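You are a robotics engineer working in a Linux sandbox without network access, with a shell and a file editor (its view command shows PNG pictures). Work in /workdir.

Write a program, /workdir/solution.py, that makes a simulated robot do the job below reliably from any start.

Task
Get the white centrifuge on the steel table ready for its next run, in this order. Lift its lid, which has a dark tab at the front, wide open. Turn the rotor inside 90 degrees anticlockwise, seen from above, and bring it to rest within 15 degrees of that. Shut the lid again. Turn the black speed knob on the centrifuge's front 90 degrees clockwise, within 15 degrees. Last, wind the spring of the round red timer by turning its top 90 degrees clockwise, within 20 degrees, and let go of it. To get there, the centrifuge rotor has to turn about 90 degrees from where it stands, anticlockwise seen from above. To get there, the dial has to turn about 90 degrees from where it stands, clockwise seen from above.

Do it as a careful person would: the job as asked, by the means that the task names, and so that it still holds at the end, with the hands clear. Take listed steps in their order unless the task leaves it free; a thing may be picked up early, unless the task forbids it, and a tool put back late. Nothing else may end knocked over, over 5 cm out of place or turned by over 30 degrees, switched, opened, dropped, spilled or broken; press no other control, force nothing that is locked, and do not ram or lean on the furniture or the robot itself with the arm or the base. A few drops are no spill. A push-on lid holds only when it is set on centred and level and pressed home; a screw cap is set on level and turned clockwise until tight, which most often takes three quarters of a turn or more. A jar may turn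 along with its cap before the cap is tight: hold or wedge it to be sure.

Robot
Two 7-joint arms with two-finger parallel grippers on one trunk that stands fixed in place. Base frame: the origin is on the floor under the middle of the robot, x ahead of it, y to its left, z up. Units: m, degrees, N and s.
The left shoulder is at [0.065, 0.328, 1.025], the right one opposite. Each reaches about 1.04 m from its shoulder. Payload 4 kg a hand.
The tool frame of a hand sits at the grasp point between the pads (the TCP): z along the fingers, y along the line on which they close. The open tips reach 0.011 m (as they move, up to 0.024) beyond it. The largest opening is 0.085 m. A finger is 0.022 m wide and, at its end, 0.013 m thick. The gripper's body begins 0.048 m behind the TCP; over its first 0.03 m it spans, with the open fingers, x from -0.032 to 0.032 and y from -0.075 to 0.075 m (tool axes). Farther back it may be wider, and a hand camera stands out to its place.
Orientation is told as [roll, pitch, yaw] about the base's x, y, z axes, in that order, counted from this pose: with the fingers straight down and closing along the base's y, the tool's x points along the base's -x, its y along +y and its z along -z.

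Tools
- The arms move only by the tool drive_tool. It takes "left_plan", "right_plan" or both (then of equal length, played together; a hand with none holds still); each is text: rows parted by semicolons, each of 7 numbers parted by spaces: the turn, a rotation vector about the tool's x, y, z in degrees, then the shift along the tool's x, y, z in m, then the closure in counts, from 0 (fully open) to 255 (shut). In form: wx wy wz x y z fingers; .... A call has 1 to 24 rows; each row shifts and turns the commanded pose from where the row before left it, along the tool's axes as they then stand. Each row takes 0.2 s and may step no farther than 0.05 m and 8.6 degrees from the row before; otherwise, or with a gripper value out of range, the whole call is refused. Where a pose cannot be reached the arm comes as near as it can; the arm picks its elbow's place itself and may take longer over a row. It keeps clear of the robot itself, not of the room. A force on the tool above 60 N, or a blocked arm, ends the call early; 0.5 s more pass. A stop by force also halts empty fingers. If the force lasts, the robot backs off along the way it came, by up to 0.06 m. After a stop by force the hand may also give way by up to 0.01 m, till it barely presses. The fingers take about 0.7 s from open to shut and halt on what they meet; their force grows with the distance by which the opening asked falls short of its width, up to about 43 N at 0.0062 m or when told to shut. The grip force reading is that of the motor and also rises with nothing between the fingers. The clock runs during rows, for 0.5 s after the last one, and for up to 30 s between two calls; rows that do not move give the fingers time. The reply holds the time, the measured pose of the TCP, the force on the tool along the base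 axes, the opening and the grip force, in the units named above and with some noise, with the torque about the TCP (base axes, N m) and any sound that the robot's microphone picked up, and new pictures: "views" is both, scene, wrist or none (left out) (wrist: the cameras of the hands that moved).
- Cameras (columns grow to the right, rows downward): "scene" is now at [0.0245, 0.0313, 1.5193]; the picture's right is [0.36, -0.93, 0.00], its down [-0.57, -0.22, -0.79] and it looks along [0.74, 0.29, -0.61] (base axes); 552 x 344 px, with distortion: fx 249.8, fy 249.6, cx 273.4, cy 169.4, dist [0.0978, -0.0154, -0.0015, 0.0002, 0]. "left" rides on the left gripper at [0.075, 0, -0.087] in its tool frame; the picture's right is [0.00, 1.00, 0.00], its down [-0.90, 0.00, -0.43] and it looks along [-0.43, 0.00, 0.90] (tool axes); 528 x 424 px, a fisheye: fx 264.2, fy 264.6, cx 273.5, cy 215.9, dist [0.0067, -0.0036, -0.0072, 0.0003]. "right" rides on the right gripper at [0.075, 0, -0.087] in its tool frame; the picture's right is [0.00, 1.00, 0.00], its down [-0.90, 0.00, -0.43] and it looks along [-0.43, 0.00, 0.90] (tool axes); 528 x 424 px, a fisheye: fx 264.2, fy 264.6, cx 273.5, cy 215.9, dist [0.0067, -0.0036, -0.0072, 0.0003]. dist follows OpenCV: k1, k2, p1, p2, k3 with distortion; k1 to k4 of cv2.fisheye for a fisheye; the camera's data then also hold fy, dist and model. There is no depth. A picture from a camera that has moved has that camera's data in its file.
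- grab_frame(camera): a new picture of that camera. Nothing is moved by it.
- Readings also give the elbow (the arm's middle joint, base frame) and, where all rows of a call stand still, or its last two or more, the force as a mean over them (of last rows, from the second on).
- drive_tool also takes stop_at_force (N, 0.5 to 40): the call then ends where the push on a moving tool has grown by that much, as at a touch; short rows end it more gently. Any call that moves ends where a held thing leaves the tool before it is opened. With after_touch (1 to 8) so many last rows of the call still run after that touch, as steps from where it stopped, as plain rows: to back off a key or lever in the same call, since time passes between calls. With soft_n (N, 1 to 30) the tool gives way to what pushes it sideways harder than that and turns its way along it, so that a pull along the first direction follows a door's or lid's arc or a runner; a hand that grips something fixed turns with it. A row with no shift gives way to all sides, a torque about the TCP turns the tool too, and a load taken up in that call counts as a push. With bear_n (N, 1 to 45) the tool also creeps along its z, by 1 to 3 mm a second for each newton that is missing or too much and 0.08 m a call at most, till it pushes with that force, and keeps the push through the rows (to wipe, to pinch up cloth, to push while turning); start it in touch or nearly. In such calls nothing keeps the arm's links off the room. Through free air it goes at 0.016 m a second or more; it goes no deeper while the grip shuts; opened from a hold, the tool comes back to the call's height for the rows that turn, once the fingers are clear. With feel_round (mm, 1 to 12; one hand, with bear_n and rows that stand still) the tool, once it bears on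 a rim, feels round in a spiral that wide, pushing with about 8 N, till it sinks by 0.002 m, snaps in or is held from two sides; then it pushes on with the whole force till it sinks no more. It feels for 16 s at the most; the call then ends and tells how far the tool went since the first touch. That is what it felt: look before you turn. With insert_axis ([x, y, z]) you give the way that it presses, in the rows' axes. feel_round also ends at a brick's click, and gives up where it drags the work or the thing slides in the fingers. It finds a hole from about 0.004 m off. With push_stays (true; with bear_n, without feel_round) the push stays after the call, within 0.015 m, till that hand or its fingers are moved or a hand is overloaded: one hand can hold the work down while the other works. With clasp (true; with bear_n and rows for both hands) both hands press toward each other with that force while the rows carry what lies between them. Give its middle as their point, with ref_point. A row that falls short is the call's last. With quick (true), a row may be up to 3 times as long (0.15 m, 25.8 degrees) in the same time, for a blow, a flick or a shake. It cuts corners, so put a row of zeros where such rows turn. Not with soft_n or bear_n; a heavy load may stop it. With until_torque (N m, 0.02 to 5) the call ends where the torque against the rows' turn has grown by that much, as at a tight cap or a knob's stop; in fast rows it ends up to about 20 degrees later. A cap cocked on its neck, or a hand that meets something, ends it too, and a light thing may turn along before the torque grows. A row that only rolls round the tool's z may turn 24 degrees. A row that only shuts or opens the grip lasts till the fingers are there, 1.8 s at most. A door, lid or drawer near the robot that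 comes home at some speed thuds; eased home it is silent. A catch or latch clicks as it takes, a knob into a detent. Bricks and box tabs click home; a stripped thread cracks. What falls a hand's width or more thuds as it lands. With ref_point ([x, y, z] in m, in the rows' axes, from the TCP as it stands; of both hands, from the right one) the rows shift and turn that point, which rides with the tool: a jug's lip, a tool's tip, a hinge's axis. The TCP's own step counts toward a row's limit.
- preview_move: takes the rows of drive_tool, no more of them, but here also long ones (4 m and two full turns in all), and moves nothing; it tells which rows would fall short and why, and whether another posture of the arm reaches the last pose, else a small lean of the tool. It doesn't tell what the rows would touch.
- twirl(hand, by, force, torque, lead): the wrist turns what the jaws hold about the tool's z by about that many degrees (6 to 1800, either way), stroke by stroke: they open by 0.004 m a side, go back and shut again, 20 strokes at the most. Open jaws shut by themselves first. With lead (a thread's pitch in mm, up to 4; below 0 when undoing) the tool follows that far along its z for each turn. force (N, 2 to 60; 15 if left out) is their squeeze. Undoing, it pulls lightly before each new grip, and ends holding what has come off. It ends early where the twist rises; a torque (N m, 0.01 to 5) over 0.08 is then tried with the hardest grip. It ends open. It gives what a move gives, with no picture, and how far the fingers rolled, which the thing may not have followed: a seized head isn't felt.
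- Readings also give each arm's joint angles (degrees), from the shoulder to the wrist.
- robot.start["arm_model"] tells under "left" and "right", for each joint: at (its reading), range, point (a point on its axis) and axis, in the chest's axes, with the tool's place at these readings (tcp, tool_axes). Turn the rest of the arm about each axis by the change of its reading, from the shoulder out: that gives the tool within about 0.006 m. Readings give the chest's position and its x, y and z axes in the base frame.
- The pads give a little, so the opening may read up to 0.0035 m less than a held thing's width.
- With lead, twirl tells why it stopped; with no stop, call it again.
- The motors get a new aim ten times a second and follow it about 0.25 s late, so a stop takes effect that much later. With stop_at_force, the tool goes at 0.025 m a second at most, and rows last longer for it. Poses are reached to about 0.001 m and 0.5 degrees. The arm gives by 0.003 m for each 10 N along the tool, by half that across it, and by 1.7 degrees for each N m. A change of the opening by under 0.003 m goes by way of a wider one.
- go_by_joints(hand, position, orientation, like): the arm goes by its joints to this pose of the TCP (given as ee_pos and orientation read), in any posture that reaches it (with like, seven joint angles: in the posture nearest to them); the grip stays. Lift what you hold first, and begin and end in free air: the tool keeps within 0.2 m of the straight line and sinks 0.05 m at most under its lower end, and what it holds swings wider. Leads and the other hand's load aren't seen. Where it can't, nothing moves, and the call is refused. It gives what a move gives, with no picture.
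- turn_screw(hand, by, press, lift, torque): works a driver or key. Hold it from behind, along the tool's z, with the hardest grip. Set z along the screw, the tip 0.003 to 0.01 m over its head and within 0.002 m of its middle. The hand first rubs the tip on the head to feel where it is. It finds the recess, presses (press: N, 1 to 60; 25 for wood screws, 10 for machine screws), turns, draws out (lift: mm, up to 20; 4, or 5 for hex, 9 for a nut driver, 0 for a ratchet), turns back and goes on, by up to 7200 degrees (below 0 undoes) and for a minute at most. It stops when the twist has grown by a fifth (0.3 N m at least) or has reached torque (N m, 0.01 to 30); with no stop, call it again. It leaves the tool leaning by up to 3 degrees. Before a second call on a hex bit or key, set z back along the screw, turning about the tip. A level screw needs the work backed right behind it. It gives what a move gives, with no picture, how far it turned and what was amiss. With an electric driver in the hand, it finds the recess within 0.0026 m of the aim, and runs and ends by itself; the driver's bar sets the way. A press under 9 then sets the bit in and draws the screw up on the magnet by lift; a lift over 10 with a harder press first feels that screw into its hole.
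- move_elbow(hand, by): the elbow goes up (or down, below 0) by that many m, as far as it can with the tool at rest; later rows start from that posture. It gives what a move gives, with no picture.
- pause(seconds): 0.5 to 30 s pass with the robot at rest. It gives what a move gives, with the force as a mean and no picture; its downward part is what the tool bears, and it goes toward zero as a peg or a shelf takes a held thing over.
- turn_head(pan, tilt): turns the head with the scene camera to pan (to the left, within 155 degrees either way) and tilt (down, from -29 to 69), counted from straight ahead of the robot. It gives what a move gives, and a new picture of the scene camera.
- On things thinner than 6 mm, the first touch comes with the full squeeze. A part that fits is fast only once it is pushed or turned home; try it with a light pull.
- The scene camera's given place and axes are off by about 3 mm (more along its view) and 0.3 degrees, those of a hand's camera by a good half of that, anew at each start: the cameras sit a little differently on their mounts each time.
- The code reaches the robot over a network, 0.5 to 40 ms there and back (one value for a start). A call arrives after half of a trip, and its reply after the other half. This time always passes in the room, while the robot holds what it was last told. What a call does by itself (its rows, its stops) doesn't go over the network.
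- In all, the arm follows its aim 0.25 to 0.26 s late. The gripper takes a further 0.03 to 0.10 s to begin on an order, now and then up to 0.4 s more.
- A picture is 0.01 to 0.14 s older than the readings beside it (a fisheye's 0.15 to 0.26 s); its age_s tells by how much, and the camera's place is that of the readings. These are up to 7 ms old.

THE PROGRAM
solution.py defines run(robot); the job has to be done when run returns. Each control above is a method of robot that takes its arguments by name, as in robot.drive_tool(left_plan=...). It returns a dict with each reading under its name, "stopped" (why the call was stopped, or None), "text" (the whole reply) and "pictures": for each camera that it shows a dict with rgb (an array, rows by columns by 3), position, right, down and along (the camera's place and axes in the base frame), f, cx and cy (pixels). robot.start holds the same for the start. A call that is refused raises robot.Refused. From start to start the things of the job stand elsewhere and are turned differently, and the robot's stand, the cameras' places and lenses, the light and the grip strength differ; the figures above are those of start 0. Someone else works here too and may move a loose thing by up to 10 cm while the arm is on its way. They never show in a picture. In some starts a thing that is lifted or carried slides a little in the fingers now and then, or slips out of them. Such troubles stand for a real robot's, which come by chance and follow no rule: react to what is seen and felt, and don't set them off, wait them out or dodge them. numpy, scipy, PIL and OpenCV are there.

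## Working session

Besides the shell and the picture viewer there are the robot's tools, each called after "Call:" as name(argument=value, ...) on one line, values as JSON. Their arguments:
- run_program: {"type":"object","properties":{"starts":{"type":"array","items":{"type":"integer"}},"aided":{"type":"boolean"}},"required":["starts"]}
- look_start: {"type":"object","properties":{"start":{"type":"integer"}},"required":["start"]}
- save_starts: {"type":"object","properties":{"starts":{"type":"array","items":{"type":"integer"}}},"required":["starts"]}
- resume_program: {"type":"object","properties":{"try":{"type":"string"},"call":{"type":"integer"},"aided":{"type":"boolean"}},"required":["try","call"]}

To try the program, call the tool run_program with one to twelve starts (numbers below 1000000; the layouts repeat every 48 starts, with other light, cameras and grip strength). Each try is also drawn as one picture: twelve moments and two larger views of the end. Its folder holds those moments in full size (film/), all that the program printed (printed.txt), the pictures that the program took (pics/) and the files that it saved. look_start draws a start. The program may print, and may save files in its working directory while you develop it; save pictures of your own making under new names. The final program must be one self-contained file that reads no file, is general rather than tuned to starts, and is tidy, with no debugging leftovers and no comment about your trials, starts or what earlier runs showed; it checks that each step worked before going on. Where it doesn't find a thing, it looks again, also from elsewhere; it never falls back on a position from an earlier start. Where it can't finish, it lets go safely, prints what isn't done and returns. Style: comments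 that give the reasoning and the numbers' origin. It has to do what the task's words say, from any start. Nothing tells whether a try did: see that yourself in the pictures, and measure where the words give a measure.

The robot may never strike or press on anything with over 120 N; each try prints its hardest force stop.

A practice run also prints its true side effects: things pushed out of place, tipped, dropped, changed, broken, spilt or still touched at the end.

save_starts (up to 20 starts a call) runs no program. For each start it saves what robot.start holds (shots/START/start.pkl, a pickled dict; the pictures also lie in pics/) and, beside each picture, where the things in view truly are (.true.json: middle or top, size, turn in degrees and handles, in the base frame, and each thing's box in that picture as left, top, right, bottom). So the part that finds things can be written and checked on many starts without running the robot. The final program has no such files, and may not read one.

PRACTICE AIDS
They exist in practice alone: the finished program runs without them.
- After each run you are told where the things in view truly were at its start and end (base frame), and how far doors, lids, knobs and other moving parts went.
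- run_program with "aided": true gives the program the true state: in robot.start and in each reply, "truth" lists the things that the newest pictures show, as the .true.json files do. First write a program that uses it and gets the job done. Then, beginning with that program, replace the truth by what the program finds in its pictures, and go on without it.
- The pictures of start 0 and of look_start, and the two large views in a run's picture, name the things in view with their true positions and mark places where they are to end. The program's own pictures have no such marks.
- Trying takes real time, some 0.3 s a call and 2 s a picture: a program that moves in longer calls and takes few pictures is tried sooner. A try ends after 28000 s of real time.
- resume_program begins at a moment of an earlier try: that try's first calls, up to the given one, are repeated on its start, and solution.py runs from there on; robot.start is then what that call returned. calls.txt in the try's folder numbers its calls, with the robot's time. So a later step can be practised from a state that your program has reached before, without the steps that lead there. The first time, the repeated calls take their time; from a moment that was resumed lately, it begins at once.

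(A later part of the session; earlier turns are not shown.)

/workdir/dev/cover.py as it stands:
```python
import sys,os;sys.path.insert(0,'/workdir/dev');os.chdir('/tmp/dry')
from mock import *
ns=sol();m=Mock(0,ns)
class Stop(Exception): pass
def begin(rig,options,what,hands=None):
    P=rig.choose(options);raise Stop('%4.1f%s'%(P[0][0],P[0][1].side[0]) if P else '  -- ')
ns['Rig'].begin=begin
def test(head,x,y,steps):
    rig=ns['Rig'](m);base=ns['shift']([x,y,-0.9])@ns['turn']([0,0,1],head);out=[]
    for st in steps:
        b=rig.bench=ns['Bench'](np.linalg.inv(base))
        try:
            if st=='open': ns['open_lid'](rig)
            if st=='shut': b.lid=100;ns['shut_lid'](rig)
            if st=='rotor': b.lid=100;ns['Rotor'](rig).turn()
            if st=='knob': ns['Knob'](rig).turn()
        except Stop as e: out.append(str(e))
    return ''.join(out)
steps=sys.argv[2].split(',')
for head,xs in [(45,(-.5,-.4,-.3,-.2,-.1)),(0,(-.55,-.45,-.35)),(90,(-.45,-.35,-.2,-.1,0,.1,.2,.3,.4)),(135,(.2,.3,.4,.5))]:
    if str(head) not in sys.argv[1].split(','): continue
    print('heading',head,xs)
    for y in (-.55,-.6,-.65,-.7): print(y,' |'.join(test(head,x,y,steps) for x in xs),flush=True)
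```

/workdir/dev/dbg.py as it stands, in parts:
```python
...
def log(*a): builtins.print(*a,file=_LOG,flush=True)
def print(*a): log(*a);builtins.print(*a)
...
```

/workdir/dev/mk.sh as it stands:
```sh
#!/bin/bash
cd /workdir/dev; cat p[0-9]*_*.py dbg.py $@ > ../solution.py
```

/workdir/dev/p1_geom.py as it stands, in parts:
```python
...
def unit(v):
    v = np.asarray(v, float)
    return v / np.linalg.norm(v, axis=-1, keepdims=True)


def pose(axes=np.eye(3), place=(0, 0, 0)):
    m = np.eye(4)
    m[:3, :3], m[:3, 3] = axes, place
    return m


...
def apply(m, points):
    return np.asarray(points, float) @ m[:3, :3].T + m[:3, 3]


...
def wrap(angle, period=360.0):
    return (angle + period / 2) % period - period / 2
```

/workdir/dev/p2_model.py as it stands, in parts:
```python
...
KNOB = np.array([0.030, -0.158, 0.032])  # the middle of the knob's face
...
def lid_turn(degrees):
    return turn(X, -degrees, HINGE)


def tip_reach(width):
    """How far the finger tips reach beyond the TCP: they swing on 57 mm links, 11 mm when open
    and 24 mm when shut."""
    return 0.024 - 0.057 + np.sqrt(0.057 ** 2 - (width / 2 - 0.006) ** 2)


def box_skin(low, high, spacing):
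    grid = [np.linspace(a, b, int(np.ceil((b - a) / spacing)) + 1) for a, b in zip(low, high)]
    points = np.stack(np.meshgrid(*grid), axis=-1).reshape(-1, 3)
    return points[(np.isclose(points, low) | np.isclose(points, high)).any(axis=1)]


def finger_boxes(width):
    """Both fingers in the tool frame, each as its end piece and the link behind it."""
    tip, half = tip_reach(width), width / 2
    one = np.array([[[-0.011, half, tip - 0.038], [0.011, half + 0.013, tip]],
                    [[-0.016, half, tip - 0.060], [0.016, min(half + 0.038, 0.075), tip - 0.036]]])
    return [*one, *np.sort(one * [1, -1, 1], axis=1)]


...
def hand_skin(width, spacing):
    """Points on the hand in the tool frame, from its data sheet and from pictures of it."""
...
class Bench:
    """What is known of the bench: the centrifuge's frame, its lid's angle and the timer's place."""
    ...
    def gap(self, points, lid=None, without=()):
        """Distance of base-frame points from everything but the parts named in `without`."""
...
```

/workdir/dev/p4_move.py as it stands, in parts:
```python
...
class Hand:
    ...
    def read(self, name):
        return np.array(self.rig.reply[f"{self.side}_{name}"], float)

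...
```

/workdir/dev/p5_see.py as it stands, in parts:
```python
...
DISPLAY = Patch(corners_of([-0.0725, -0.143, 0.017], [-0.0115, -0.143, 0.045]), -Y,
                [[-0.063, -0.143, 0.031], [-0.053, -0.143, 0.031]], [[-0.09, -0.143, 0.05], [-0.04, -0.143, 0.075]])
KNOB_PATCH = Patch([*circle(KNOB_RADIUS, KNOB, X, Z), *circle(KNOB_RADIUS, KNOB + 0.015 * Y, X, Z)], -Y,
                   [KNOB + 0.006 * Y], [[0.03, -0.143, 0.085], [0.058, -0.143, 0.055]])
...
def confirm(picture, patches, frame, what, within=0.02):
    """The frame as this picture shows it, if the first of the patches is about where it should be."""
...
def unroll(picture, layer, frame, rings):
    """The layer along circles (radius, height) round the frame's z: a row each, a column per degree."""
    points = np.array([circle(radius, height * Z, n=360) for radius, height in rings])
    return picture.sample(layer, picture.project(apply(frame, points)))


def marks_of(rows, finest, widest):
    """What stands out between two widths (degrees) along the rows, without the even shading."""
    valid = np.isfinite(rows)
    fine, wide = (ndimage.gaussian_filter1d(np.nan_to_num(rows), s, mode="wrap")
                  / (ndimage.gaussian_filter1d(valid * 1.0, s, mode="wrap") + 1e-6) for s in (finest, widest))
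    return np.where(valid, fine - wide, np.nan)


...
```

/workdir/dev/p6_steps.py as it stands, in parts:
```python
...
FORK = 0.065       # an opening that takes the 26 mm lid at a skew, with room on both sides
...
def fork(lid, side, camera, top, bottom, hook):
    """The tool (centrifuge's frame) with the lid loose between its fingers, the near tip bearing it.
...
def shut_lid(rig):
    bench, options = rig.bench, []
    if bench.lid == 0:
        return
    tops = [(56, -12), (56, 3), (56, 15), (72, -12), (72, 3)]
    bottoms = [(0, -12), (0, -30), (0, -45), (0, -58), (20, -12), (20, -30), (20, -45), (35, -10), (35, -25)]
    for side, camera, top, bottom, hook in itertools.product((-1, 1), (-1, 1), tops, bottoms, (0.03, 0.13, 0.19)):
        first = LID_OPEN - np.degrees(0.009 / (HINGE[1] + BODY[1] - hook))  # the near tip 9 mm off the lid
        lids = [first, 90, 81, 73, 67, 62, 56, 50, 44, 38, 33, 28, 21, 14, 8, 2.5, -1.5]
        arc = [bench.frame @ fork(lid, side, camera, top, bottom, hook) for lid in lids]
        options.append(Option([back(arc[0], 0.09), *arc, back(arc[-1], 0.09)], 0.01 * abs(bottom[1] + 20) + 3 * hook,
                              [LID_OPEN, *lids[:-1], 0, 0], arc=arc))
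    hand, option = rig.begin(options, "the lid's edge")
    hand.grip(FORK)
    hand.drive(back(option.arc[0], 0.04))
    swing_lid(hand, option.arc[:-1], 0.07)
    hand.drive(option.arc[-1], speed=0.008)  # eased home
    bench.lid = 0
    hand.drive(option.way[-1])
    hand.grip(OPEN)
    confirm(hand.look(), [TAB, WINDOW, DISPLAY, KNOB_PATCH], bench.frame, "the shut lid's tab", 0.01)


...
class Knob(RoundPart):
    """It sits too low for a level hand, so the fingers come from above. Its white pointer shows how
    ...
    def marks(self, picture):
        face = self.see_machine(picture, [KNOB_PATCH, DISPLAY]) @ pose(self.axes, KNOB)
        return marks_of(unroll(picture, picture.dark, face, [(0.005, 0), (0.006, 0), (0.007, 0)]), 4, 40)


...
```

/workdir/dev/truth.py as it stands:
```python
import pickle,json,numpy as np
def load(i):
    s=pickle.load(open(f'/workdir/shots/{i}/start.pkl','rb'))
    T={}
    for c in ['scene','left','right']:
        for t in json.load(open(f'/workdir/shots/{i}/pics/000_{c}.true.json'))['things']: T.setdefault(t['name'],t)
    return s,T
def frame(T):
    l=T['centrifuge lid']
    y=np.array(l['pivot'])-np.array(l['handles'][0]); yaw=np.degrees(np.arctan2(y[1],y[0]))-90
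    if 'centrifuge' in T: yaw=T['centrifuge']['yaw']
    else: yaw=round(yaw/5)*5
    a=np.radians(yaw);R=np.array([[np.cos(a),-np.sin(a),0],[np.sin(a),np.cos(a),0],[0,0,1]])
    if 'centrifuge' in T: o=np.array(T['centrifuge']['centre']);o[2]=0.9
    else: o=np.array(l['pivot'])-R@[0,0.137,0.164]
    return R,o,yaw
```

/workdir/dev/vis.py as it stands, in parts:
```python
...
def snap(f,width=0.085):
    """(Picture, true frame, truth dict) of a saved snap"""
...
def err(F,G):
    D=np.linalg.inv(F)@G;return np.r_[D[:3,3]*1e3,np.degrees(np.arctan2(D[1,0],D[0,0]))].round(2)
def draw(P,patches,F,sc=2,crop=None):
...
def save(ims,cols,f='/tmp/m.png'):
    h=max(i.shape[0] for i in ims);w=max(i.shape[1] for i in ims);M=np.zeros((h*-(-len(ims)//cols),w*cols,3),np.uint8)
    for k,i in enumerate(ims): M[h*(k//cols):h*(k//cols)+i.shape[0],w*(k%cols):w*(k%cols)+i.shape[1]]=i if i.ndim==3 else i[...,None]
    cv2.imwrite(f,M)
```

```bash
cd /workdir/runs; n=$(grep -n "PLAN the lid's edge" 027_start7/log.txt | cut -d: -f1); sed -n "$((n-6)),$((n+16))p" 027_start7/log.txt | grep -v pause | sed -e "s/'//g" -e 's/, rotor.*//; s/, knob.*//' | cut -c1-230
cat > /tmp/v7.py <<'EOF'
exec(open('/workdir/dev/vis.py').read())
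D=[]
for f in sorted(glob.glob('/workdir/runs/02[07]_start*/s*.pkl')):
    P,F,T=snap(f,0.04)
    if not P.fisheye or 'centrifuge speed knob' not in T: continue
    k=apply(F,KNOB);v=k-P.place
    if np.linalg.norm(v)<0.22 and unit(v)@P.axes[2]>0.98: D.append((P,confirm(P,[KNOB_PATCH,DISPLAY],F,''),T['centrifuge speed knob']['now']))
print(len(D))
for dy in (0,0.0005,0.001,0.0015,0.002,0.003):
  for rs in ((0.005,0.006,0.007),(0.006,0.007,0.008),(0.004,0.006,0.008)):
    e=[]
    for P,G,a in D:
        m=-marks_of(unroll(P,P.dark,G@pose(Knob.axes,KNOB),[(r,dy) for r in rs]),6,40).mean(0);e.append(wrap(-np.argmax(m)-a))
    e=np.array(e);A=np.array([d[2] for d in D]);print(dy,rs,[(int(e[s].mean().round()),int(np.abs(e[s]).max())) for s in (A<10,(A>10)&(A<45),(A>45)&(A<75),A>75)])
EOF
python3 /tmp/v7.py
```

```text
#66 go r t110 [-125.1  112.   396.9] F [ 0.2 -0.3  0. ] M [-0.03 -0.02  0.02] w45.2 g0 [34, 31, 21, 44, 37, 78, 93] dq1 {lid: 100.0
#67 go r t112 [-191.5  128.   466. ] F [0.  0.4 0.1] M [-0.01  0.01 -0.03] w45.2 g0 [46, 36, 24, 44, 60, 74, 86] dq0 {lid: 100.0
REFUSED go_by_joints it found no way there; nothing moved
#68 dr r t114 [-177.8  141.7  385.1] F [-0.7  0.6  0. ] M [0.   0.01 0.04] w45.2 g0 [49, 53, 36, 57, 80, 79, 92]  {lid: 100.0
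#69 preview every row is in reach
#70 dr r t115 [-177.8  141.7  385.1] F [ 1.  -0.2  0.7] M [ 0.03 -0.04 -0.01] w45.2 g0 [49, 53, 36, 57, 80, 79, 92]  {lid: 100.0
PLAN the lids edge right [array([0.8 , 0.54, 0.26]), array([-0.  ,  0.53, -0.85])] 540 options 2.3s cost 0.5
#71 dr r t116 [-177.7  141.7  385.2] F [ 0.5 -0.1 -0.5] M [-0.03  0.02  0.01] w65.3 g0 [49, 53, 36, 57, 80, 79, 92]  {lid: 100.0
#72 dr r t117 [-138.2  169.7  399.7] F [-0.9  0.3 -0.2] M [-0.   -0.01 -0.01] w65.3 g0 [44, 52, 36, 55, 80, 74, 93]  {lid: 100.0
#73 dr r t119 [-104.7  190.4  410. ] F [-0.4 -0.1  0.5] M [-0.03 -0.03  0.  ] w65.3 g0 [40, 52, 36, 53, 81, 71, 94]  {lid: 100.0
#74 dr r t125 [-108.4  -28.5  393.9] F [ 1.1 -1.9 -0.2] M [-0.04  0.03  0.  ] w65.3 g0 [70, 8, 35, 116, 102, 70, 1]  {lid: 52.3
#75 dr r t130 [   0.6 -131.6  209. ] F [-0.8 -3.4 -0.8] M [-0.06  0.04 -0.08] w65.7 g2 [89, -40, 56, 111, 53, 69, 49]  {lid: 3.4
#76 dr r t131 [   0.7 -132.   198.7] F [ 0.6 -4.4 -0.8] M [-0.11  0.   -0.03] w65.7 g2 [89, -40, 57, 112, 53, 67, 48]  {lid: 1.4
#77 dr r t134 [  -0.1 -127.7  185.1] F [ 2.9 -5.3 15.4] M [ 0.57 -0.01 -0.08] w67.1 g7 [89, -41, 58, 116, 57, 64, 46]  {lid: -0.0
#78 dr r t135 [   0.8 -135.4  186.9] F [ 0.2  0.2 -0.8] M [-0.03 -0.02  0.01] w65.2 g0 [87, -41, 57, 116, 55, 64, 47]  stopped in row 2 (right hand): the held thing left the tool; the commanded pose is now the measured one {lid: -
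While shutting the lid: stopped in row 2 (right hand): the held thing left the tool; the commanded pose is now the measured one
#79 dr r t137 [  -0.2 -168.2  238.9] F [-0.5  0.2  0.3] M [-0.01  0.01  0.02] w65.2 g0 [82, -41, 46, 110, 49, 74, 50]  {lid: -0.0
#80 turn_head {pan: -38.55685384132449, tilt: 33.07879476685462} {lid: -0.0
#82 snap left {lid: -0.0
#83 snap right {lid: -0.0
#84 snap scene {lid: -0.0
#85 go r t145 [ 110.8 -114.5  407.8] F [0.  0.1 0. ] M [0.02 0.01 0.01] w65.2 g0 [43, -29, 33, 112, 70, 43, 56] dq2 {lid: -0.0
40
0 (0.005, 0.006, 0.007) [(2, 10), (11, 17), (16, 20), (17, 22)]
0 (0.006, 0.007, 0.008) [(2, 9), (10, 15), (14, 17), (15, 19)]
0 (0.004, 0.006, 0.008) [(2, 9), (10, 16), (15, 17), (15, 20)]
0.0005 (0.005, 0.006, 0.007) [(2, 9), (10, 14), (14, 17), (14, 19)]
0.0005 (0.006, 0.007, 0.008) [(2, 7), (9, 12), (12, 14), (12, 16)]
0.0005 (0.004, 0.006, 0.008) [(2, 8), (9, 13), (13, 14), (13, 17)]
0.001 (0.005, 0.006, 0.007) [(2, 7), (8, 11), (11, 13), (11, 15)]
0.001 (0.006, 0.007, 0.008) [(2, 6), (7, 9), (10, 11), (10, 13)]
0.001 (0.004, 0.006, 0.008) [(2, 7), (8, 10), (11, 12), (11, 14)]
0.0015 (0.005, 0.006, 0.007) [(2, 5), (7, 8), (9, 11), (9, 12)]
0.0015 (0.006, 0.007, 0.008) [(2, 5), (6, 7), (8, 9), (8, 11)]
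0.0015 (0.004, 0.006, 0.008) [(2, 5), (7, 8), (8, 10), (8, 11)]
0.002 (0.005, 0.006, 0.007) [(2, 4), (6, 7), (6, 8), (6, 9)]
0.002 (0.006, 0.007, 0.008) [(1, 3), (5, 6), (6, 7), (6, 8)]
0.002 (0.004, 0.006, 0.008) [(1, 3), (5, 7), (6, 8), (6, 8)]
0.003 (0.005, 0.006, 0.007) [(2, 3), (3, 4), (2, 4), (1, 5)]
0.003 (0.006, 0.007, 0.008) [(1, 3), (2, 4), (1, 4), (1, 5)]
0.003 (0.004, 0.006, 0.008) [(2, 3), (2, 4), (2, 4), (1, 5)]
```

```bash
cd /workdir/dev; python3 - <<'EOF'
s=open('p6_steps.py').read()
s=s.replace('''        return marks_of(unroll(picture, picture.dark, face, [(0.005, 0), (0.006, 0), (0.007, 0)]), 4, 40)''','''        pointer = [(radius, 0.0033) for radius in (0.005, 0.006, 0.007, 0.008)]  # it stands proud of the rim
        return marks_of(unroll(picture, picture.dark, face, pointer), 4, 40)''')
s=s.replace("bottoms = [(0, -12), (0, -30), (0, -45), (0, -58), (20, -12), (20, -30), (20, -45), (35, -10), (35, -25)]","bottoms = [(0, -12), (0, -30), (0, -46), (20, -12), (20, -30), (20, -44), (35, -10), (35, -25), (35, -38)]")
s=s.replace("14, 8, 2.5, -1.5]","14, 8, 2.5, -1.2]")
open('p6_steps.py','w').write(s)
EOF
cat > /tmp/chk4.py <<'EOF'
exec(open('/workdir/dev/vis.py').read())
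b=Bench(np.eye(4));fb=finger_boxes(FORK)
sk=hand_skin(FORK,0.004);far=sk[tip_reach(FORK)-sk[:,2]>0.034]
for bottom in [(0, -12), (0, -30), (0, -46), (20, -12), (20, -30), (20, -44), (35, -10), (35, -25), (35, -38)]:
    out=[]
    for l in (44,38,33,28,21,14,8,2.5,0,-1.2):
        m=fork(l,-1,1,(56,-12),bottom,0.13);A=[apply(m,box_skin(*fb[k],0.002)) for k in (0,2)];A.sort(key=lambda p:apply(lid_turn(-l),p)[:,2].mean())
        out.append('%3.0f/%2.0f/%2.0f'%(b.gap(A[1],max(l,0)).min()*1e3,b.gap(A[0],max(l,0),('tab','lid')).min()*1e3 if l<3 else b.gap(A[0],l).min()*1e3,b.gap(apply(m,far),max(l,0)).min()*1e3))
    print(bottom,*out)
EOF
python3 /tmp/chk4.py; ./mk.sh; cat > /tmp/cv.py <<'EOF'
import sys;sys.argv=['x','none','shut']
exec(open('/workdir/dev/cover.py').read())
for h,x,y in [(90,-.35,-.55),(90,-.4,-.55),(90,-.3,-.55),(90,-.4,-.6),(90,-.35,-.6),(90,0,-.6),(90,0,-.55),(90,.1,-.6),(90,.3,-.6),(90,.3,-.55),(90,.35,-.55),(90,.2,-.55),(45,-.35,-.55),(45,-.2,-.55),(45,-.2,-.6),(0,-.45,-.6),(0,-.45,-.55)]:
    print(h,x,y,test(h,x,y,['shut']),end=' | ',flush=True)
EOF
python3 /tmp/cv.py
```

```text
(0, -12)  32/-0/19  35/-0/19  41/-2/19  46/-0/26  45/-0/25  44/-0/25  42/ 0/25  41/ 8/25  40/ 5/24  33/ 5/24
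(0, -30)  33/-0/18  36/-0/15  41/-2/17  44/-0/25  42/ 0/25  39/ 0/24  35/ 0/23  31/10/22  29/ 5/21  23/ 5/21
(0, -46)  34/-0/17  37/ 0/12  41/-2/16  42/ 0/25  37/ 0/24  30/ 0/22  22/ 0/20  17/ 9/18  14/ 5/17   7/ 5/15
(20, -12)  30/ 0/16  34/-0/17  40/-2/17  45/-0/23  44/-0/23  43/-0/23  42/ 0/23  40/ 8/23  40/ 5/22  33/ 5/22
(20, -30)  32/-0/14  36/-0/14  41/-2/15  44/-0/23  42/ 0/23  38/ 0/22  34/ 0/21  31/10/20  29/ 5/20  22/ 5/18
(20, -44)  34/ 0/13  37/ 0/11  41/-2/14  42/ 0/23  37/ 0/22  30/ 0/20  23/ 0/19  18/ 9/17  16/ 5/16   9/ 5/14
(35, -10)  29/-0/13  34/-0/14  40/-2/14  45/-0/18  44/-0/18  43/-0/18  42/ 0/18  41/ 7/17  40/ 5/17  34/ 5/17
(35, -25)  32/-0/11  36/-0/13  40/-2/12  44/-0/18  42/ 0/19  39/ 0/18  36/ 0/17  33/ 9/16  32/ 5/15  25/ 5/15
(35, -38)  34/-0/ 9  37/-0/12  41/-2/11  42/ 0/19  38/ 0/19  33/ 0/17  27/ 0/16  23/ 9/14  21/ 5/14  14/ 5/11
90 -0.35 -0.55  2.4l | 90 -0.4 -0.55  2.8l | 90 -0.3 -0.55  1.9l | 90 -0.4 -0.6  2.3r | 90 -0.35 -0.6  2.3r | 90 0 -0.6  1.5r | 90 0 -0.55  1.9r | 90 0.1 -0.6  2.1l | 90 0.3 -0.6  2.9l | 90 0.3 -0.55  2.5r | 90 0.35 -0.55  2.9l | 90 0.2 -0.55  2.6l | 45 -0.35 -0.55  1.5l | 45 -0.2 -0.55  1.7l | 45 -0.2 -0.6  1.8l | 0 -0.45 -0.6  2.3l | 0 -0.45 -0.55  2.7l | 
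```

Call:
run_program(starts=[48,50,57,58,67,70,77,78])

```text
start 48: the program ran to its end; ended at 282 s after 177 calls; force stops 0; side effects: none; picture: runs/028_start48/film.png
truly, at the start (base frame, m): centrifuge lid middle [0.671, 0.176, 1.076], turned to -0.0 degrees (shut 0.0, open 100.0); centrifuge speed knob middle [0.587, 0.05, 0.932], turned to 0.0 degrees (shut 0.0, open 270.0); dial middle [0.572, -0.039, 0.948], turned to 0.0 degrees (shut 0.0, open 355.0); centrifuge middle [0.673, 0.178, 0.98], turned -45.0 degrees; lab timer middle [0.572, -0.039, 0.917], turned 169.0 degrees
truly, at the end (base frame, m): centrifuge lid middle [0.671, 0.176, 1.076], turned to -0.0 degrees (shut 0.0, open 100.0); centrifuge speed knob middle [0.587, 0.05, 0.932], turned to 99.3 degrees (shut 0.0, open 270.0); dial middle [0.575, -0.043, 0.948], turned to 85.3 degrees (shut 0.0, open 355.0); lab timer middle [0.575, -0.043, 0.917], turned 164.0 degrees
truly, parts that move: centrifuge lid turns from 0 (shut) to 100 (open) degrees: -0 at the start, -0 to 100 on the way, -0 at the end; centrifuge speed knob turns from 0 (shut) to 270 (open) degrees: 0 at the start, 0 to 99.3 on the way, 99.3 at the end; dial turns from 0 (shut) to 355 (open) degrees: 0 at the start, 0 to 86.9 on the way, 85.3 at the end; centrifuge power button slides from 0 (shut) to 2 (open) mm: -0 at the start, -0 to -0 on the way, -0 at the end; centrifuge rotor turns from 0 (shut) to 180 (open) degrees: 0 at the start, 0 to 87.7 on the way, 87.7 at the end
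Done: rotor 89 degrees anticlockwise, speed knob 91 and timer 92 degrees clockwise, lid shut.

start 50: the program ran to its end; ended at 269 s after 165 calls; force stops 0; side effects: none; picture: runs/028_start50/film.png
truly, at the start (base frame, m): centrifuge lid middle [0.707, 0.141, 1.076], turned to -0.0 degrees (shut 0.0, open 100.0); centrifuge speed knob middle [0.623, 0.015, 0.932], turned to 0.0 degrees (shut 0.0, open 270.0); dial middle [0.479, 0.049, 0.948], turned to 0.0 degrees (shut 0.0, open 355.0); lab timer middle [0.479, 0.049, 0.917], turned 127.0 degrees; centrifuge middle [0.709, 0.143, 0.98], turned -45.0 degrees
truly, at the end (base frame, m): centrifuge lid middle [0.707, 0.141, 1.076], turned to -0.0 degrees (shut 0.0, open 100.0); centrifuge speed knob middle [0.623, 0.015, 0.932], turned to 89.6 degrees (shut 0.0, open 270.0); dial middle [0.48, 0.05, 0.948], turned to 85.0 degrees (shut 0.0, open 355.0)
truly, parts that move: centrifuge lid turns from 0 (shut) to 100 (open) degrees: -0 at the start, -0 to 100 on the way, -0 at the end; centrifuge speed knob turns from 0 (shut) to 270 (open) degrees: 0 at the start, 0 to 89.6 on the way, 89.6 at the end; dial turns from 0 (shut) to 355 (open) degrees: 0 at the start, 0 to 87 on the way, 85 at the end; centrifuge power button slides from 0 (shut) to 2 (open) mm: -0 at the start, -0 to -0 on the way, -0 at the end; centrifuge rotor turns from 0 (shut) to 180 (open) degrees: 0 at the start, 0 to 87 on the way, 87 at the end
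Done: rotor 88 degrees anticlockwise, speed knob 88 and timer 91 degrees clockwise, lid shut.

start 57: the program ran to its end; ended at 253 s after 159 calls; force stops 0; side effects: none; picture: runs/028_start57/film.png
truly, at the start (base frame, m): centrifuge lid middle [0.649, -0.4, 1.076], turned to -0.0 degrees (shut 0.0, open 100.0); centrifuge speed knob middle [0.501, -0.43, 0.932], turned to 0.0 degrees (shut 0.0, open 270.0); centrifuge middle [0.652, -0.4, 0.98], turned -90.0 degrees
truly, at the end (base frame, m): centrifuge lid middle [0.649, -0.4, 1.076], turned to -0.0 degrees (shut 0.0, open 100.0); centrifuge speed knob middle [0.501, -0.43, 0.932], turned to 89.9 degrees (shut 0.0, open 270.0); centrifuge power button middle [0.507, -0.484, 0.926], slid to -0.0 (shut 0.0, open 0.002); centrifuge middle [0.652, -0.4, 0.98], turned -90.0 degrees
truly, parts that move: centrifuge lid turns from 0 (shut) to 100 (open) degrees: -0 at the start, -0 to 100 on the way, -0 at the end; centrifuge speed knob turns from 0 (shut) to 270 (open) degrees: 0 at the start, 0 to 92.4 on the way, 89.9 at the end; centrifuge power button slides from 0 (shut) to 2 (open) mm: -0 at the start, -0 to -0 on the way, -0 at the end; dial turns from 0 (shut) to 355 (open) degrees: 0 at the start, 0 to 88 on the way, 85.6 at the end; centrifuge rotor turns from 0 (shut) to 180 (open) degrees: -0 at the start, -0 to 89.7 on the way, 89.7 at the end; lab balance side door slides from 0 (shut) to 108 (open) mm: 0 at the start, 0 to 0 on the way, 0 at the end
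Done: rotor 90 degrees anticlockwise, speed knob 90 and timer 94 degrees clockwise, lid shut.

start 58: the program ran to its end; ended at 245 s after 154 calls; force stops 0; side effects: none; picture: runs/028_start58/film.png
truly, at the start (base frame, m): centrifuge lid middle [0.599, 0.1, 1.076], turned to -0.0 degrees (shut 0.0, open 100.0); centrifuge speed knob middle [0.451, 0.07, 0.932], turned to 0.0 degrees (shut 0.0, open 270.0); dial middle [0.553, -0.127, 0.948], turned to 0.0 degrees (shut 0.0, open 355.0); lab balance tare button middle [0.501, -0.51, 0.961], slid to -0.0 (shut 0.0, open 0.002); balance pan middle [0.621, -0.45, 0.993], turned -90.0 degrees; lab balance side door middle [0.62, -0.551, 1.092], slid to 0.0 (shut 0.0, open 0.108); bottle cap middle [0.4, -0.67, 1.069], turned -90.0 degrees; lab timer middle [0.553, -0.127, 0.917], turned 145.0 degrees; centrifuge middle [0.602, 0.1, 0.98], turned -90.0 degrees; waste bottle middle [0.4, -0.67, 0.988], turned -90.0 degrees; centrifuge power button middle [0.457, 0.016, 0.926], slid to -0.0 (shut 0.0, open 0.002)
truly, at the end (base frame, m): centrifuge lid middle [0.599, 0.1, 1.076], turned to -0.0 degrees (shut 0.0, open 100.0); centrifuge speed knob middle [0.451, 0.07, 0.932], turned to 90.6 degrees (shut 0.0, open 270.0); dial middle [0.556, -0.129, 0.948], turned to 89.3 degrees (shut 0.0, open 355.0); bottle cap middle [0.4, -0.67, 1.069], turned -90.0 degrees; waste bottle middle [0.4, -0.67, 0.988], turned -90.0 degrees; centrifuge middle [0.602, 0.1, 0.98], turned -90.0 degrees; centrifuge power button middle [0.457, 0.016, 0.926], slid to -0.0 (shut 0.0, open 0.002); lab balance tare button middle [0.501, -0.51, 0.961], slid to -0.0 (shut 0.0, open 0.002); stirrer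 plate heat dial middle [0.463, -0.805, 0.95], turned to 270.0 degrees (shut 270.0, open 0.0)
truly, parts that move: centrifuge lid turns from 0 (shut) to 100 (open) degrees: -0 at the start, -0 to 100 on the way, -0 at the end; centrifuge speed knob turns from 0 (shut) to 270 (open) degrees: 0 at the start, 0 to 90.6 on the way, 90.6 at the end; dial turns from 0 (shut) to 355 (open) degrees: 0 at the start, 0 to 91.6 on the way, 89.3 at the end; lab balance tare button slides from 0 (shut) to 2 (open) mm: -0 at the start, -0 to -0 on the way, -0 at the end; lab balance side door slides from 0 (shut) to 108 (open) mm: 0 at the start, 0 to 0 on the way, 0 at the end; centrifuge power button slides from 0 (shut) to 2 (open) mm: -0 at the start, -0 to -0 on the way, -0 at the end; centrifuge rotor turns from 0 (shut) to 180 (open) degrees: 0 at the start, -0.1 to 89.6 on the way, 89.6 at the end; stirrer plate heat dial turns from 270 (shut) to 0 (open) degrees: 270 at the start, 270 to 270 on the way, 270 at the end
Done: rotor 90 degrees anticlockwise, speed knob 89 and timer 94 degrees clockwise, lid shut.

start 67: the program ran to its end; ended at 224 s after 151 calls; force stops 0; side effects: none; picture: runs/028_start67/film.png
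truly, at the start (base frame, m): centrifuge lid middle [0.45, 0.599, 1.076], turned to -0.0 degrees (shut 0.0, open 100.0); centrifuge speed knob middle [0.48, 0.451, 0.932], turned to 0.0 degrees (shut 0.0, open 270.0); dial middle [0.684, 0.359, 0.948], turned to 0.0 degrees (shut 0.0, open 355.0); centrifuge middle [0.45, 0.602, 0.98], turned 0.0 degrees; centrifuge plug middle [0.35, 0.938, 1.1], turned 0.0 degrees; centrifuge cord middle [0.376, 0.87, 0.943]
truly, at the end (base frame, m): centrifuge lid middle [0.45, 0.599, 1.076], turned to -0.0 degrees (shut 0.0, open 100.0); centrifuge speed knob middle [0.48, 0.451, 0.932], turned to 89.8 degrees (shut 0.0, open 270.0); dial middle [0.688, 0.358, 0.948], turned to 87.1 degrees (shut 0.0, open 355.0); centrifuge middle [0.45, 0.602, 0.98], turned 0.0 degrees; centrifuge plug middle [0.35, 0.938, 1.1], turned 0.0 degrees; centrifuge cord middle [0.376, 0.87, 0.943]
truly, parts that move: centrifuge lid turns from 0 (shut) to 100 (open) degrees: -0 at the start, -0 to 100 on the way, -0 at the end; centrifuge speed knob turns from 0 (shut) to 270 (open) degrees: 0 at the start, 0 to 89.8 on the way, 89.8 at the end; dial turns from 0 (shut) to 355 (open) degrees: 0 at the start, 0 to 89.1 on the way, 87.1 at the end; centrifuge power button slides from 0 (shut) to 2 (open) mm: -0 at the start, -0 to -0 on the way, -0 at the end; centrifuge rotor turns from 0 (shut) to 180 (open) degrees: 0 at the start, -0.1 to 90 on the way, 90 at the end
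Done: rotor 90 degrees anticlockwise, speed knob 88 and timer 91 degrees clockwise, lid shut.

start 70: the program ran to its end; ended at 263 s after 161 calls; force stops 0; side effects: none; picture: runs/028_start70/film.png
truly, at the start (base frame, m): centrifuge lid middle [0.599, 0.0, 1.076], turned to -0.0 degrees (shut 0.0, open 100.0); centrifuge speed knob middle [0.451, -0.03, 0.932], turned to 0.0 degrees (shut 0.0, open 270.0); dial middle [0.409, -0.178, 0.948], turned to 0.0 degrees (shut 0.0, open 355.0); lab timer middle [0.409, -0.178, 0.917], turned 64.0 degrees; centrifuge power button middle [0.457, -0.084, 0.926], slid to -0.0 (shut 0.0, open 0.002); lab balance tare button middle [0.501, -0.61, 0.961], slid to -0.0 (shut 0.0, open 0.002); lab balance side door middle [0.62, -0.651, 1.092], slid to 0.0 (shut 0.0, open 0.108); centrifuge middle [0.602, 0.0, 0.98], turned -90.0 degrees
truly, at the end (base frame, m): centrifuge lid middle [0.599, 0.0, 1.076], turned to -0.0 degrees (shut 0.0, open 100.0); centrifuge speed knob middle [0.451, -0.03, 0.932], turned to 89.7 degrees (shut 0.0, open 270.0); dial middle [0.408, -0.18, 0.948], turned to 89.1 degrees (shut 0.0, open 355.0); lab timer middle [0.408, -0.18, 0.917], turned 60.0 degrees; centrifuge power button middle [0.457, -0.084, 0.926], slid to -0.0 (shut 0.0, open 0.002); lab balance tare button middle [0.501, -0.61, 0.961], slid to -0.0 (shut 0.0, open 0.002); lab balance side door middle [0.62, -0.651, 1.092], slid to 0.0 (shut 0.0, open 0.108); centrifuge middle [0.602, 0.0, 0.98], turned -90.0 degrees
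truly, parts that move: centrifuge lid turns from 0 (shut) to 100 (open) degrees: -0 at the start, -0 to 100 on the way, -0 at the end; centrifuge speed knob turns from 0 (shut) to 270 (open) degrees: 0 at the start, 0 to 93.3 on the way, 89.7 at the end; dial turns from 0 (shut) to 355 (open) degrees: 0 at the start, 0 to 91 on the way, 89.1 at the end; centrifuge power button slides from 0 (shut) to 2 (open) mm: -0 at the start, -0 to -0 on the way, -0 at the end; lab balance tare button slides from 0 (shut) to 2 (open) mm: -0 at the start, -0 to -0 on the way, -0 at the end; lab balance side door slides from 0 (shut) to 108 (open) mm: 0 at the start, 0 to 0 on the way, 0 at the end; centrifuge rotor turns from 0 (shut) to 180 (open) degrees: 0 at the start, -0.4 to 90.1 on the way, 90.1 at the end
Done: rotor 90 degrees anticlockwise, speed knob 87 and timer 90 degrees clockwise, lid shut.

start 77: the program ran to its end; ended at 260 s after 167 calls; force stops 0; side effects: none; picture: runs/028_start77/film.png
truly, at the start (base frame, m): centrifuge lid middle [0.699, 0.1, 1.076], turned to -0.0 degrees (shut 0.0, open 100.0); centrifuge speed knob middle [0.551, 0.07, 0.932], turned to 0.0 degrees (shut 0.0, open 270.0); dial middle [0.855, -0.11, 0.948], turned to 0.0 degrees (shut 0.0, open 355.0); bottle cap middle [0.5, -0.67, 1.069], turned -90.0 degrees; balance pan middle [0.721, -0.45, 0.993], turned -90.0 degrees; waste bottle middle [0.5, -0.67, 0.988], turned -90.0 degrees; lab balance side door middle [0.72, -0.551, 1.092], slid to 0.0 (shut 0.0, open 0.108); centrifuge power button middle [0.557, 0.016, 0.926], slid to -0.0 (shut 0.0, open 0.002); centrifuge middle [0.702, 0.1, 0.98], turned -90.0 degrees
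truly, at the end (base frame, m): centrifuge lid middle [0.699, 0.1, 1.076], turned to -0.0 degrees (shut 0.0, open 100.0); centrifuge speed knob middle [0.551, 0.07, 0.932], turned to 90.2 degrees (shut 0.0, open 270.0); dial middle [0.858, -0.112, 0.948], turned to 86.3 degrees (shut 0.0, open 355.0); bottle cap middle [0.5, -0.67, 1.069], turned -90.0 degrees; balance pan middle [0.721, -0.45, 0.993], turned -90.0 degrees; waste bottle middle [0.5, -0.67, 0.988], turned -90.0 degrees; lab balance side door middle [0.72, -0.551, 1.092], slid to 0.0 (shut 0.0, open 0.108); centrifuge power button middle [0.557, 0.016, 0.926], slid to -0.0 (shut 0.0, open 0.002)
truly, parts that move: centrifuge lid turns from 0 (shut) to 100 (open) degrees: -0 at the start, -0 to 100 on the way, -0 at the end; centrifuge speed knob turns from 0 (shut) to 270 (open) degrees: 0 at the start, 0 to 91.8 on the way, 90.2 at the end; dial turns from 0 (shut) to 355 (open) degrees: 0 at the start, 0 to 87.9 on the way, 86.3 at the end; lab balance side door slides from 0 (shut) to 108 (open) mm: 0 at the start, 0 to 0 on the way, 0 at the end; centrifuge power button slides from 0 (shut) to 2 (open) mm: -0 at the start, -0 to -0 on the way, -0 at the end; lab balance tare button slides from 0 (shut) to 2 (open) mm: -0 at the start, -0 to -0 on the way, -0 at the end; centrifuge rotor turns from 0 (shut) to 180 (open) degrees: 0 at the start, -0.5 to 91 on the way, 91 at the end
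Done: rotor 91 degrees anticlockwise, speed knob 87 and timer 93 degrees clockwise, lid shut.

start 78: the program ran to its end; ended at 249 s after 160 calls; force stops 0; side effects: none; picture: runs/028_start78/film.png
truly, at the start (base frame, m): centrifuge lid middle [0.599, 0.3, 1.076], turned to -0.0 degrees (shut 0.0, open 100.0); centrifuge speed knob middle [0.451, 0.27, 0.932], turned to 0.0 degrees (shut 0.0, open 270.0); dial middle [0.64, 0.112, 0.948], turned to 0.0 degrees (shut 0.0, open 355.0); bottle cap middle [0.4, -0.47, 1.069], turned -90.0 degrees; waste bottle middle [0.4, -0.47, 0.988], turned -90.0 degrees; lab balance tare button middle [0.501, -0.31, 0.961], slid to -0.0 (shut 0.0, open 0.002); lab balance side door middle [0.62, -0.351, 1.092], slid to 0.0 (shut 0.0, open 0.108); centrifuge power button middle [0.457, 0.216, 0.926], slid to -0.0 (shut 0.0, open 0.002); centrifuge middle [0.602, 0.3, 0.98], turned -90.0 degrees; balance pan middle [0.621, -0.25, 0.993], turned -90.0 degrees; stirrer plate heat dial middle [0.463, -0.605, 0.95], turned to 270.0 degrees (shut 270.0, open 0.0); lab timer middle [0.64, 0.112, 0.917], turned -169.0 degrees; stirrer plate stir dial middle [0.463, -0.695, 0.95], turned to 0.0 degrees (shut 0.0, open 180.0); stirrer plate middle [0.605, -0.65, 0.95], turned -90.0 degrees
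truly, at the end (base frame, m): centrifuge lid middle [0.599, 0.3, 1.076], turned to -0.0 degrees (shut 0.0, open 100.0); centrifuge rotor middle [0.602, 0.3, 0.991], turned to 89.1 degrees (shut 0.0, open 180.0); centrifuge speed knob middle [0.451, 0.27, 0.932], turned to 89.5 degrees (shut 0.0, open 270.0); dial middle [0.651, 0.11, 0.948], turned to 86.9 degrees (shut 0.0, open 355.0); bottle cap middle [0.4, -0.47, 1.069], turned -90.0 degrees; waste bottle middle [0.4, -0.47, 0.988], turned -90.0 degrees; lab balance tare button middle [0.501, -0.31, 0.961], slid to -0.0 (shut 0.0, open 0.002); lab balance side door middle [0.62, -0.351, 1.092], slid to 0.0 (shut 0.0, open 0.108); balance pan middle [0.621, -0.25, 0.993], turned -90.0 degrees; stirrer plate heat dial middle [0.463, -0.605, 0.95], turned to 270.0 degrees (shut 270.0, open 0.0); stirrer plate stir dial middle [0.463, -0.695, 0.95], turned to 0.0 degrees (shut 0.0, open 180.0); stirrer plate middle [0.605, -0.65, 0.95], turned -90.0 degrees
truly, parts that move: centrifuge lid turns from 0 (shut) to 100 (open) degrees: -0 at the start, -0 to 100 on the way, -0 at the end; centrifuge speed knob turns from 0 (shut) to 270 (open) degrees: 0 at the start, 0 to 94.8 on the way, 89.5 at the end; dial turns from 0 (shut) to 355 (open) degrees: 0 at the start, 0 to 88.7 on the way, 86.9 at the end; lab balance tare button slides from 0 (shut) to 2 (open) mm: -0 at the start, -0 to -0 on the way, -0 at the end; lab balance side door slides from 0 (shut) to 108 (open) mm: 0 at the start, 0 to 0 on the way, 0 at the end; centrifuge power button slides from 0 (shut) to 2 (open) mm: -0 at the start, -0 to -0 on the way, -0 at the end; stirrer plate heat dial turns from 270 (shut) to 0 (open) degrees: 270 at the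 start, 270 to 270 on the way, 270 at the end; stirrer plate stir dial turns from 0 (shut) to 180 (open) degrees: 0 at the start, 0 to 0 on the way, 0 at the end
Done: rotor 90 degrees anticlockwise, speed knob 89 and timer 93 degrees clockwise, lid shut.
```

```bash
cd /workdir/dev; cat > sum.py <<'EOF'
import sys,re,glob,numpy as np
for d in sorted(glob.glob('/workdir/runs/%s_start*'%sys.argv[1]),key=lambda d:int(d.split('start')[-1])):
    L=open(d+'/log.txt').read().split('\n');out=[];ph='';mx={};turns={}
    for l in L:
        if l.startswith('PLAN') and 'park' not in l:
            ph=re.match(r"PLAN (?:the |a )(.*?) (left|right)",l);h=re.search(r'\((\d+), (-?\d+), (-?1)\)',l);ph=ph.group(1).replace("lid's ",'').replace('speed ','')+ph.group(2)[0].upper()+('(%s,%s,%s)'%h.groups() if h else '')
        m=re.search(r'F \[([^\]]*)\]',l)
        if m: mx[ph]=max(mx.get(ph,0),np.linalg.norm(np.array(m.group(1).split(),float)))
        m=re.match(r'TURN rolled (\S+) -> (\S+); best (\S+) (\S+),',l)
        if m: turns.setdefault(ph,[]).append('%.0f/%s%s'%(abs(float(m.group(1))),m.group(3).lstrip('-'),'' if float(m.group(4))>0.6 else '?'))
        if re.search('thud|click|crack|REFUSED|While|Given|fall short|passed its|left the tool|out of reach|blocked',l): out.append(l[:40]+' .. '+l[-110:] if len(l)>150 else l)
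        m=re.search(r'dq(\d+)',l)
        if m and int(m.group(1))>10: out.append('dq'+m.group(1))
    print(d.split('start')[-1],' '.join('%s %.0fN%s'%(k,v,' '+','.join(turns[k]) if k in turns else '') for k,v in mx.items()),*out,sep='\n    ' if out else ' ')
EOF
python3 sum.py 028
cat > /tmp/v8.py <<'EOF'
exec(open('/workdir/dev/vis.py').read())
ims=[]
for s in (48,78,70):
  for f in sorted(glob.glob('/workdir/runs/028_start%d/s*.pkl'%s)):
    P,F,T=snap(f)
    if not P.fisheye: continue
    k=apply(F,KNOB);v=k-P.place
    if np.linalg.norm(v)<0.22 and unit(v)@P.axes[2]>0.98:
        G=confirm(P,[KNOB_PATCH,DISPLAY],P.frame,'');m=-marks_of(unroll(P,P.dark,G@pose(Knob.axes,KNOB),[(r,0.0033) for r in (.005,.006,.007,.008)]),6,40).mean(0)
        print(s,err(F,G),wrap(-np.argmax(m)));ims.append(draw(P,[KNOB_PATCH,DISPLAY],G,4,(KNOB,32)))
save(ims,5)
EOF
python3 /tmp/v8.py
```

```text
48
     1N tabL 2N rotorL(22,180,1) 3N 30/31,29/30,28/28 edgeL 3N knobR(65,24,-1) 5N 30/27,32/28,18/18,17/18 timerR(45,180,1) 11N 31/30,31/33,29/30?
    dq29
    dq24
    dq24
    dq25
    dq25
    dq25
    dq11
50  2N tabL 3N rotorL(22,180,1) 5N 30/31,30/30,29/27 edgeL 3N knobR(53,-16,-1) 3N 30/31,29/28,31/29 timerR(45,280,1) 11N 30/31,31/32,29/28
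57  1N tabR 2N rotorR(12,280,-1) 5N 30/31,29/29,30/30 edgeR 2N knobR(58,-16,-1) 5N 30/30,30/28,32/26 timerR(38,180,1) 10N 31/32,30/31,29/31
58  2N tabL 2N rotorL(12,200,-1) 4N 30/30,30/32,28/28 edgeL 3N knobL(58,-16,-1) 6N 30/30,30/28,32/31 timerL(45,200,1) 11N 30/30,31/30?,31/33
67  1N tabL 2N rotorL(0,340,-1) 3N 30/29,30/30,31/31 edgeL 3N knobL(47,0,-1) 5N 30/31,30/28,31/29 timerL(45,240,1) 10N 31/31,30/31,31/31
70  1N tabR 1N rotorR(12,300,-1) 4N 30/30,30/30,30/30 edgeR 2N knobR(53,16,-1) 4N 30/31,29/28,31/28 timerR(30,280,1) 11N 31/30,31/31,17/16,19/18
77
     1N tabL 1N rotorL(22,260,-1) 4N 30/30,30/29,31/32 edgeL 3N knobL(53,-8,-1) 4N 30/31,29/25,17/16,18/15 timerR(38,200,1) 11N 31/32,30/31?,30/31
    REFUSED go_by_joints it found no way there; nothing moved
78
     1N tabL 2N rotorL(12,200,1) 4N 30/29,31/31,30/30 edgeR 2N knobR(47,-8,-1) 5N 30/31,30/28,31/30 timerR(30,240,1) 11N 30/30,31/34?,31/32
    dq62
    dq68
    dq13
48 [ 1.93  1.3   0.9  -0.1 ] -1.0
48 [ 2.11  1.24  0.89 -0.08] 27.0
48 [ 1.68  1.06  1.07 -0.08] 54.0
48 [ 2.04  1.18  0.86 -0.08] 72.0
48 [ 1.97  1.18  0.92 -0.12] 91.0
78 [ 2.67 -0.31  1.25  0.07] 1.0
78 [ 2.53 -0.55  1.29  0.08] 32.0
78 [ 2.64 -0.52  0.98  0.08] 60.0
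78 [ 2.3  -0.75  1.41  0.11] 90.0
70 [ 0.43  0.95  0.33 -0.07] 0.0
70 [-0.01  1.14  0.49  0.  ] 30.0
70 [0.35 0.96 0.67 0.01] 59.0
70 [0.25 0.93 0.62 0.01] 87.0
```

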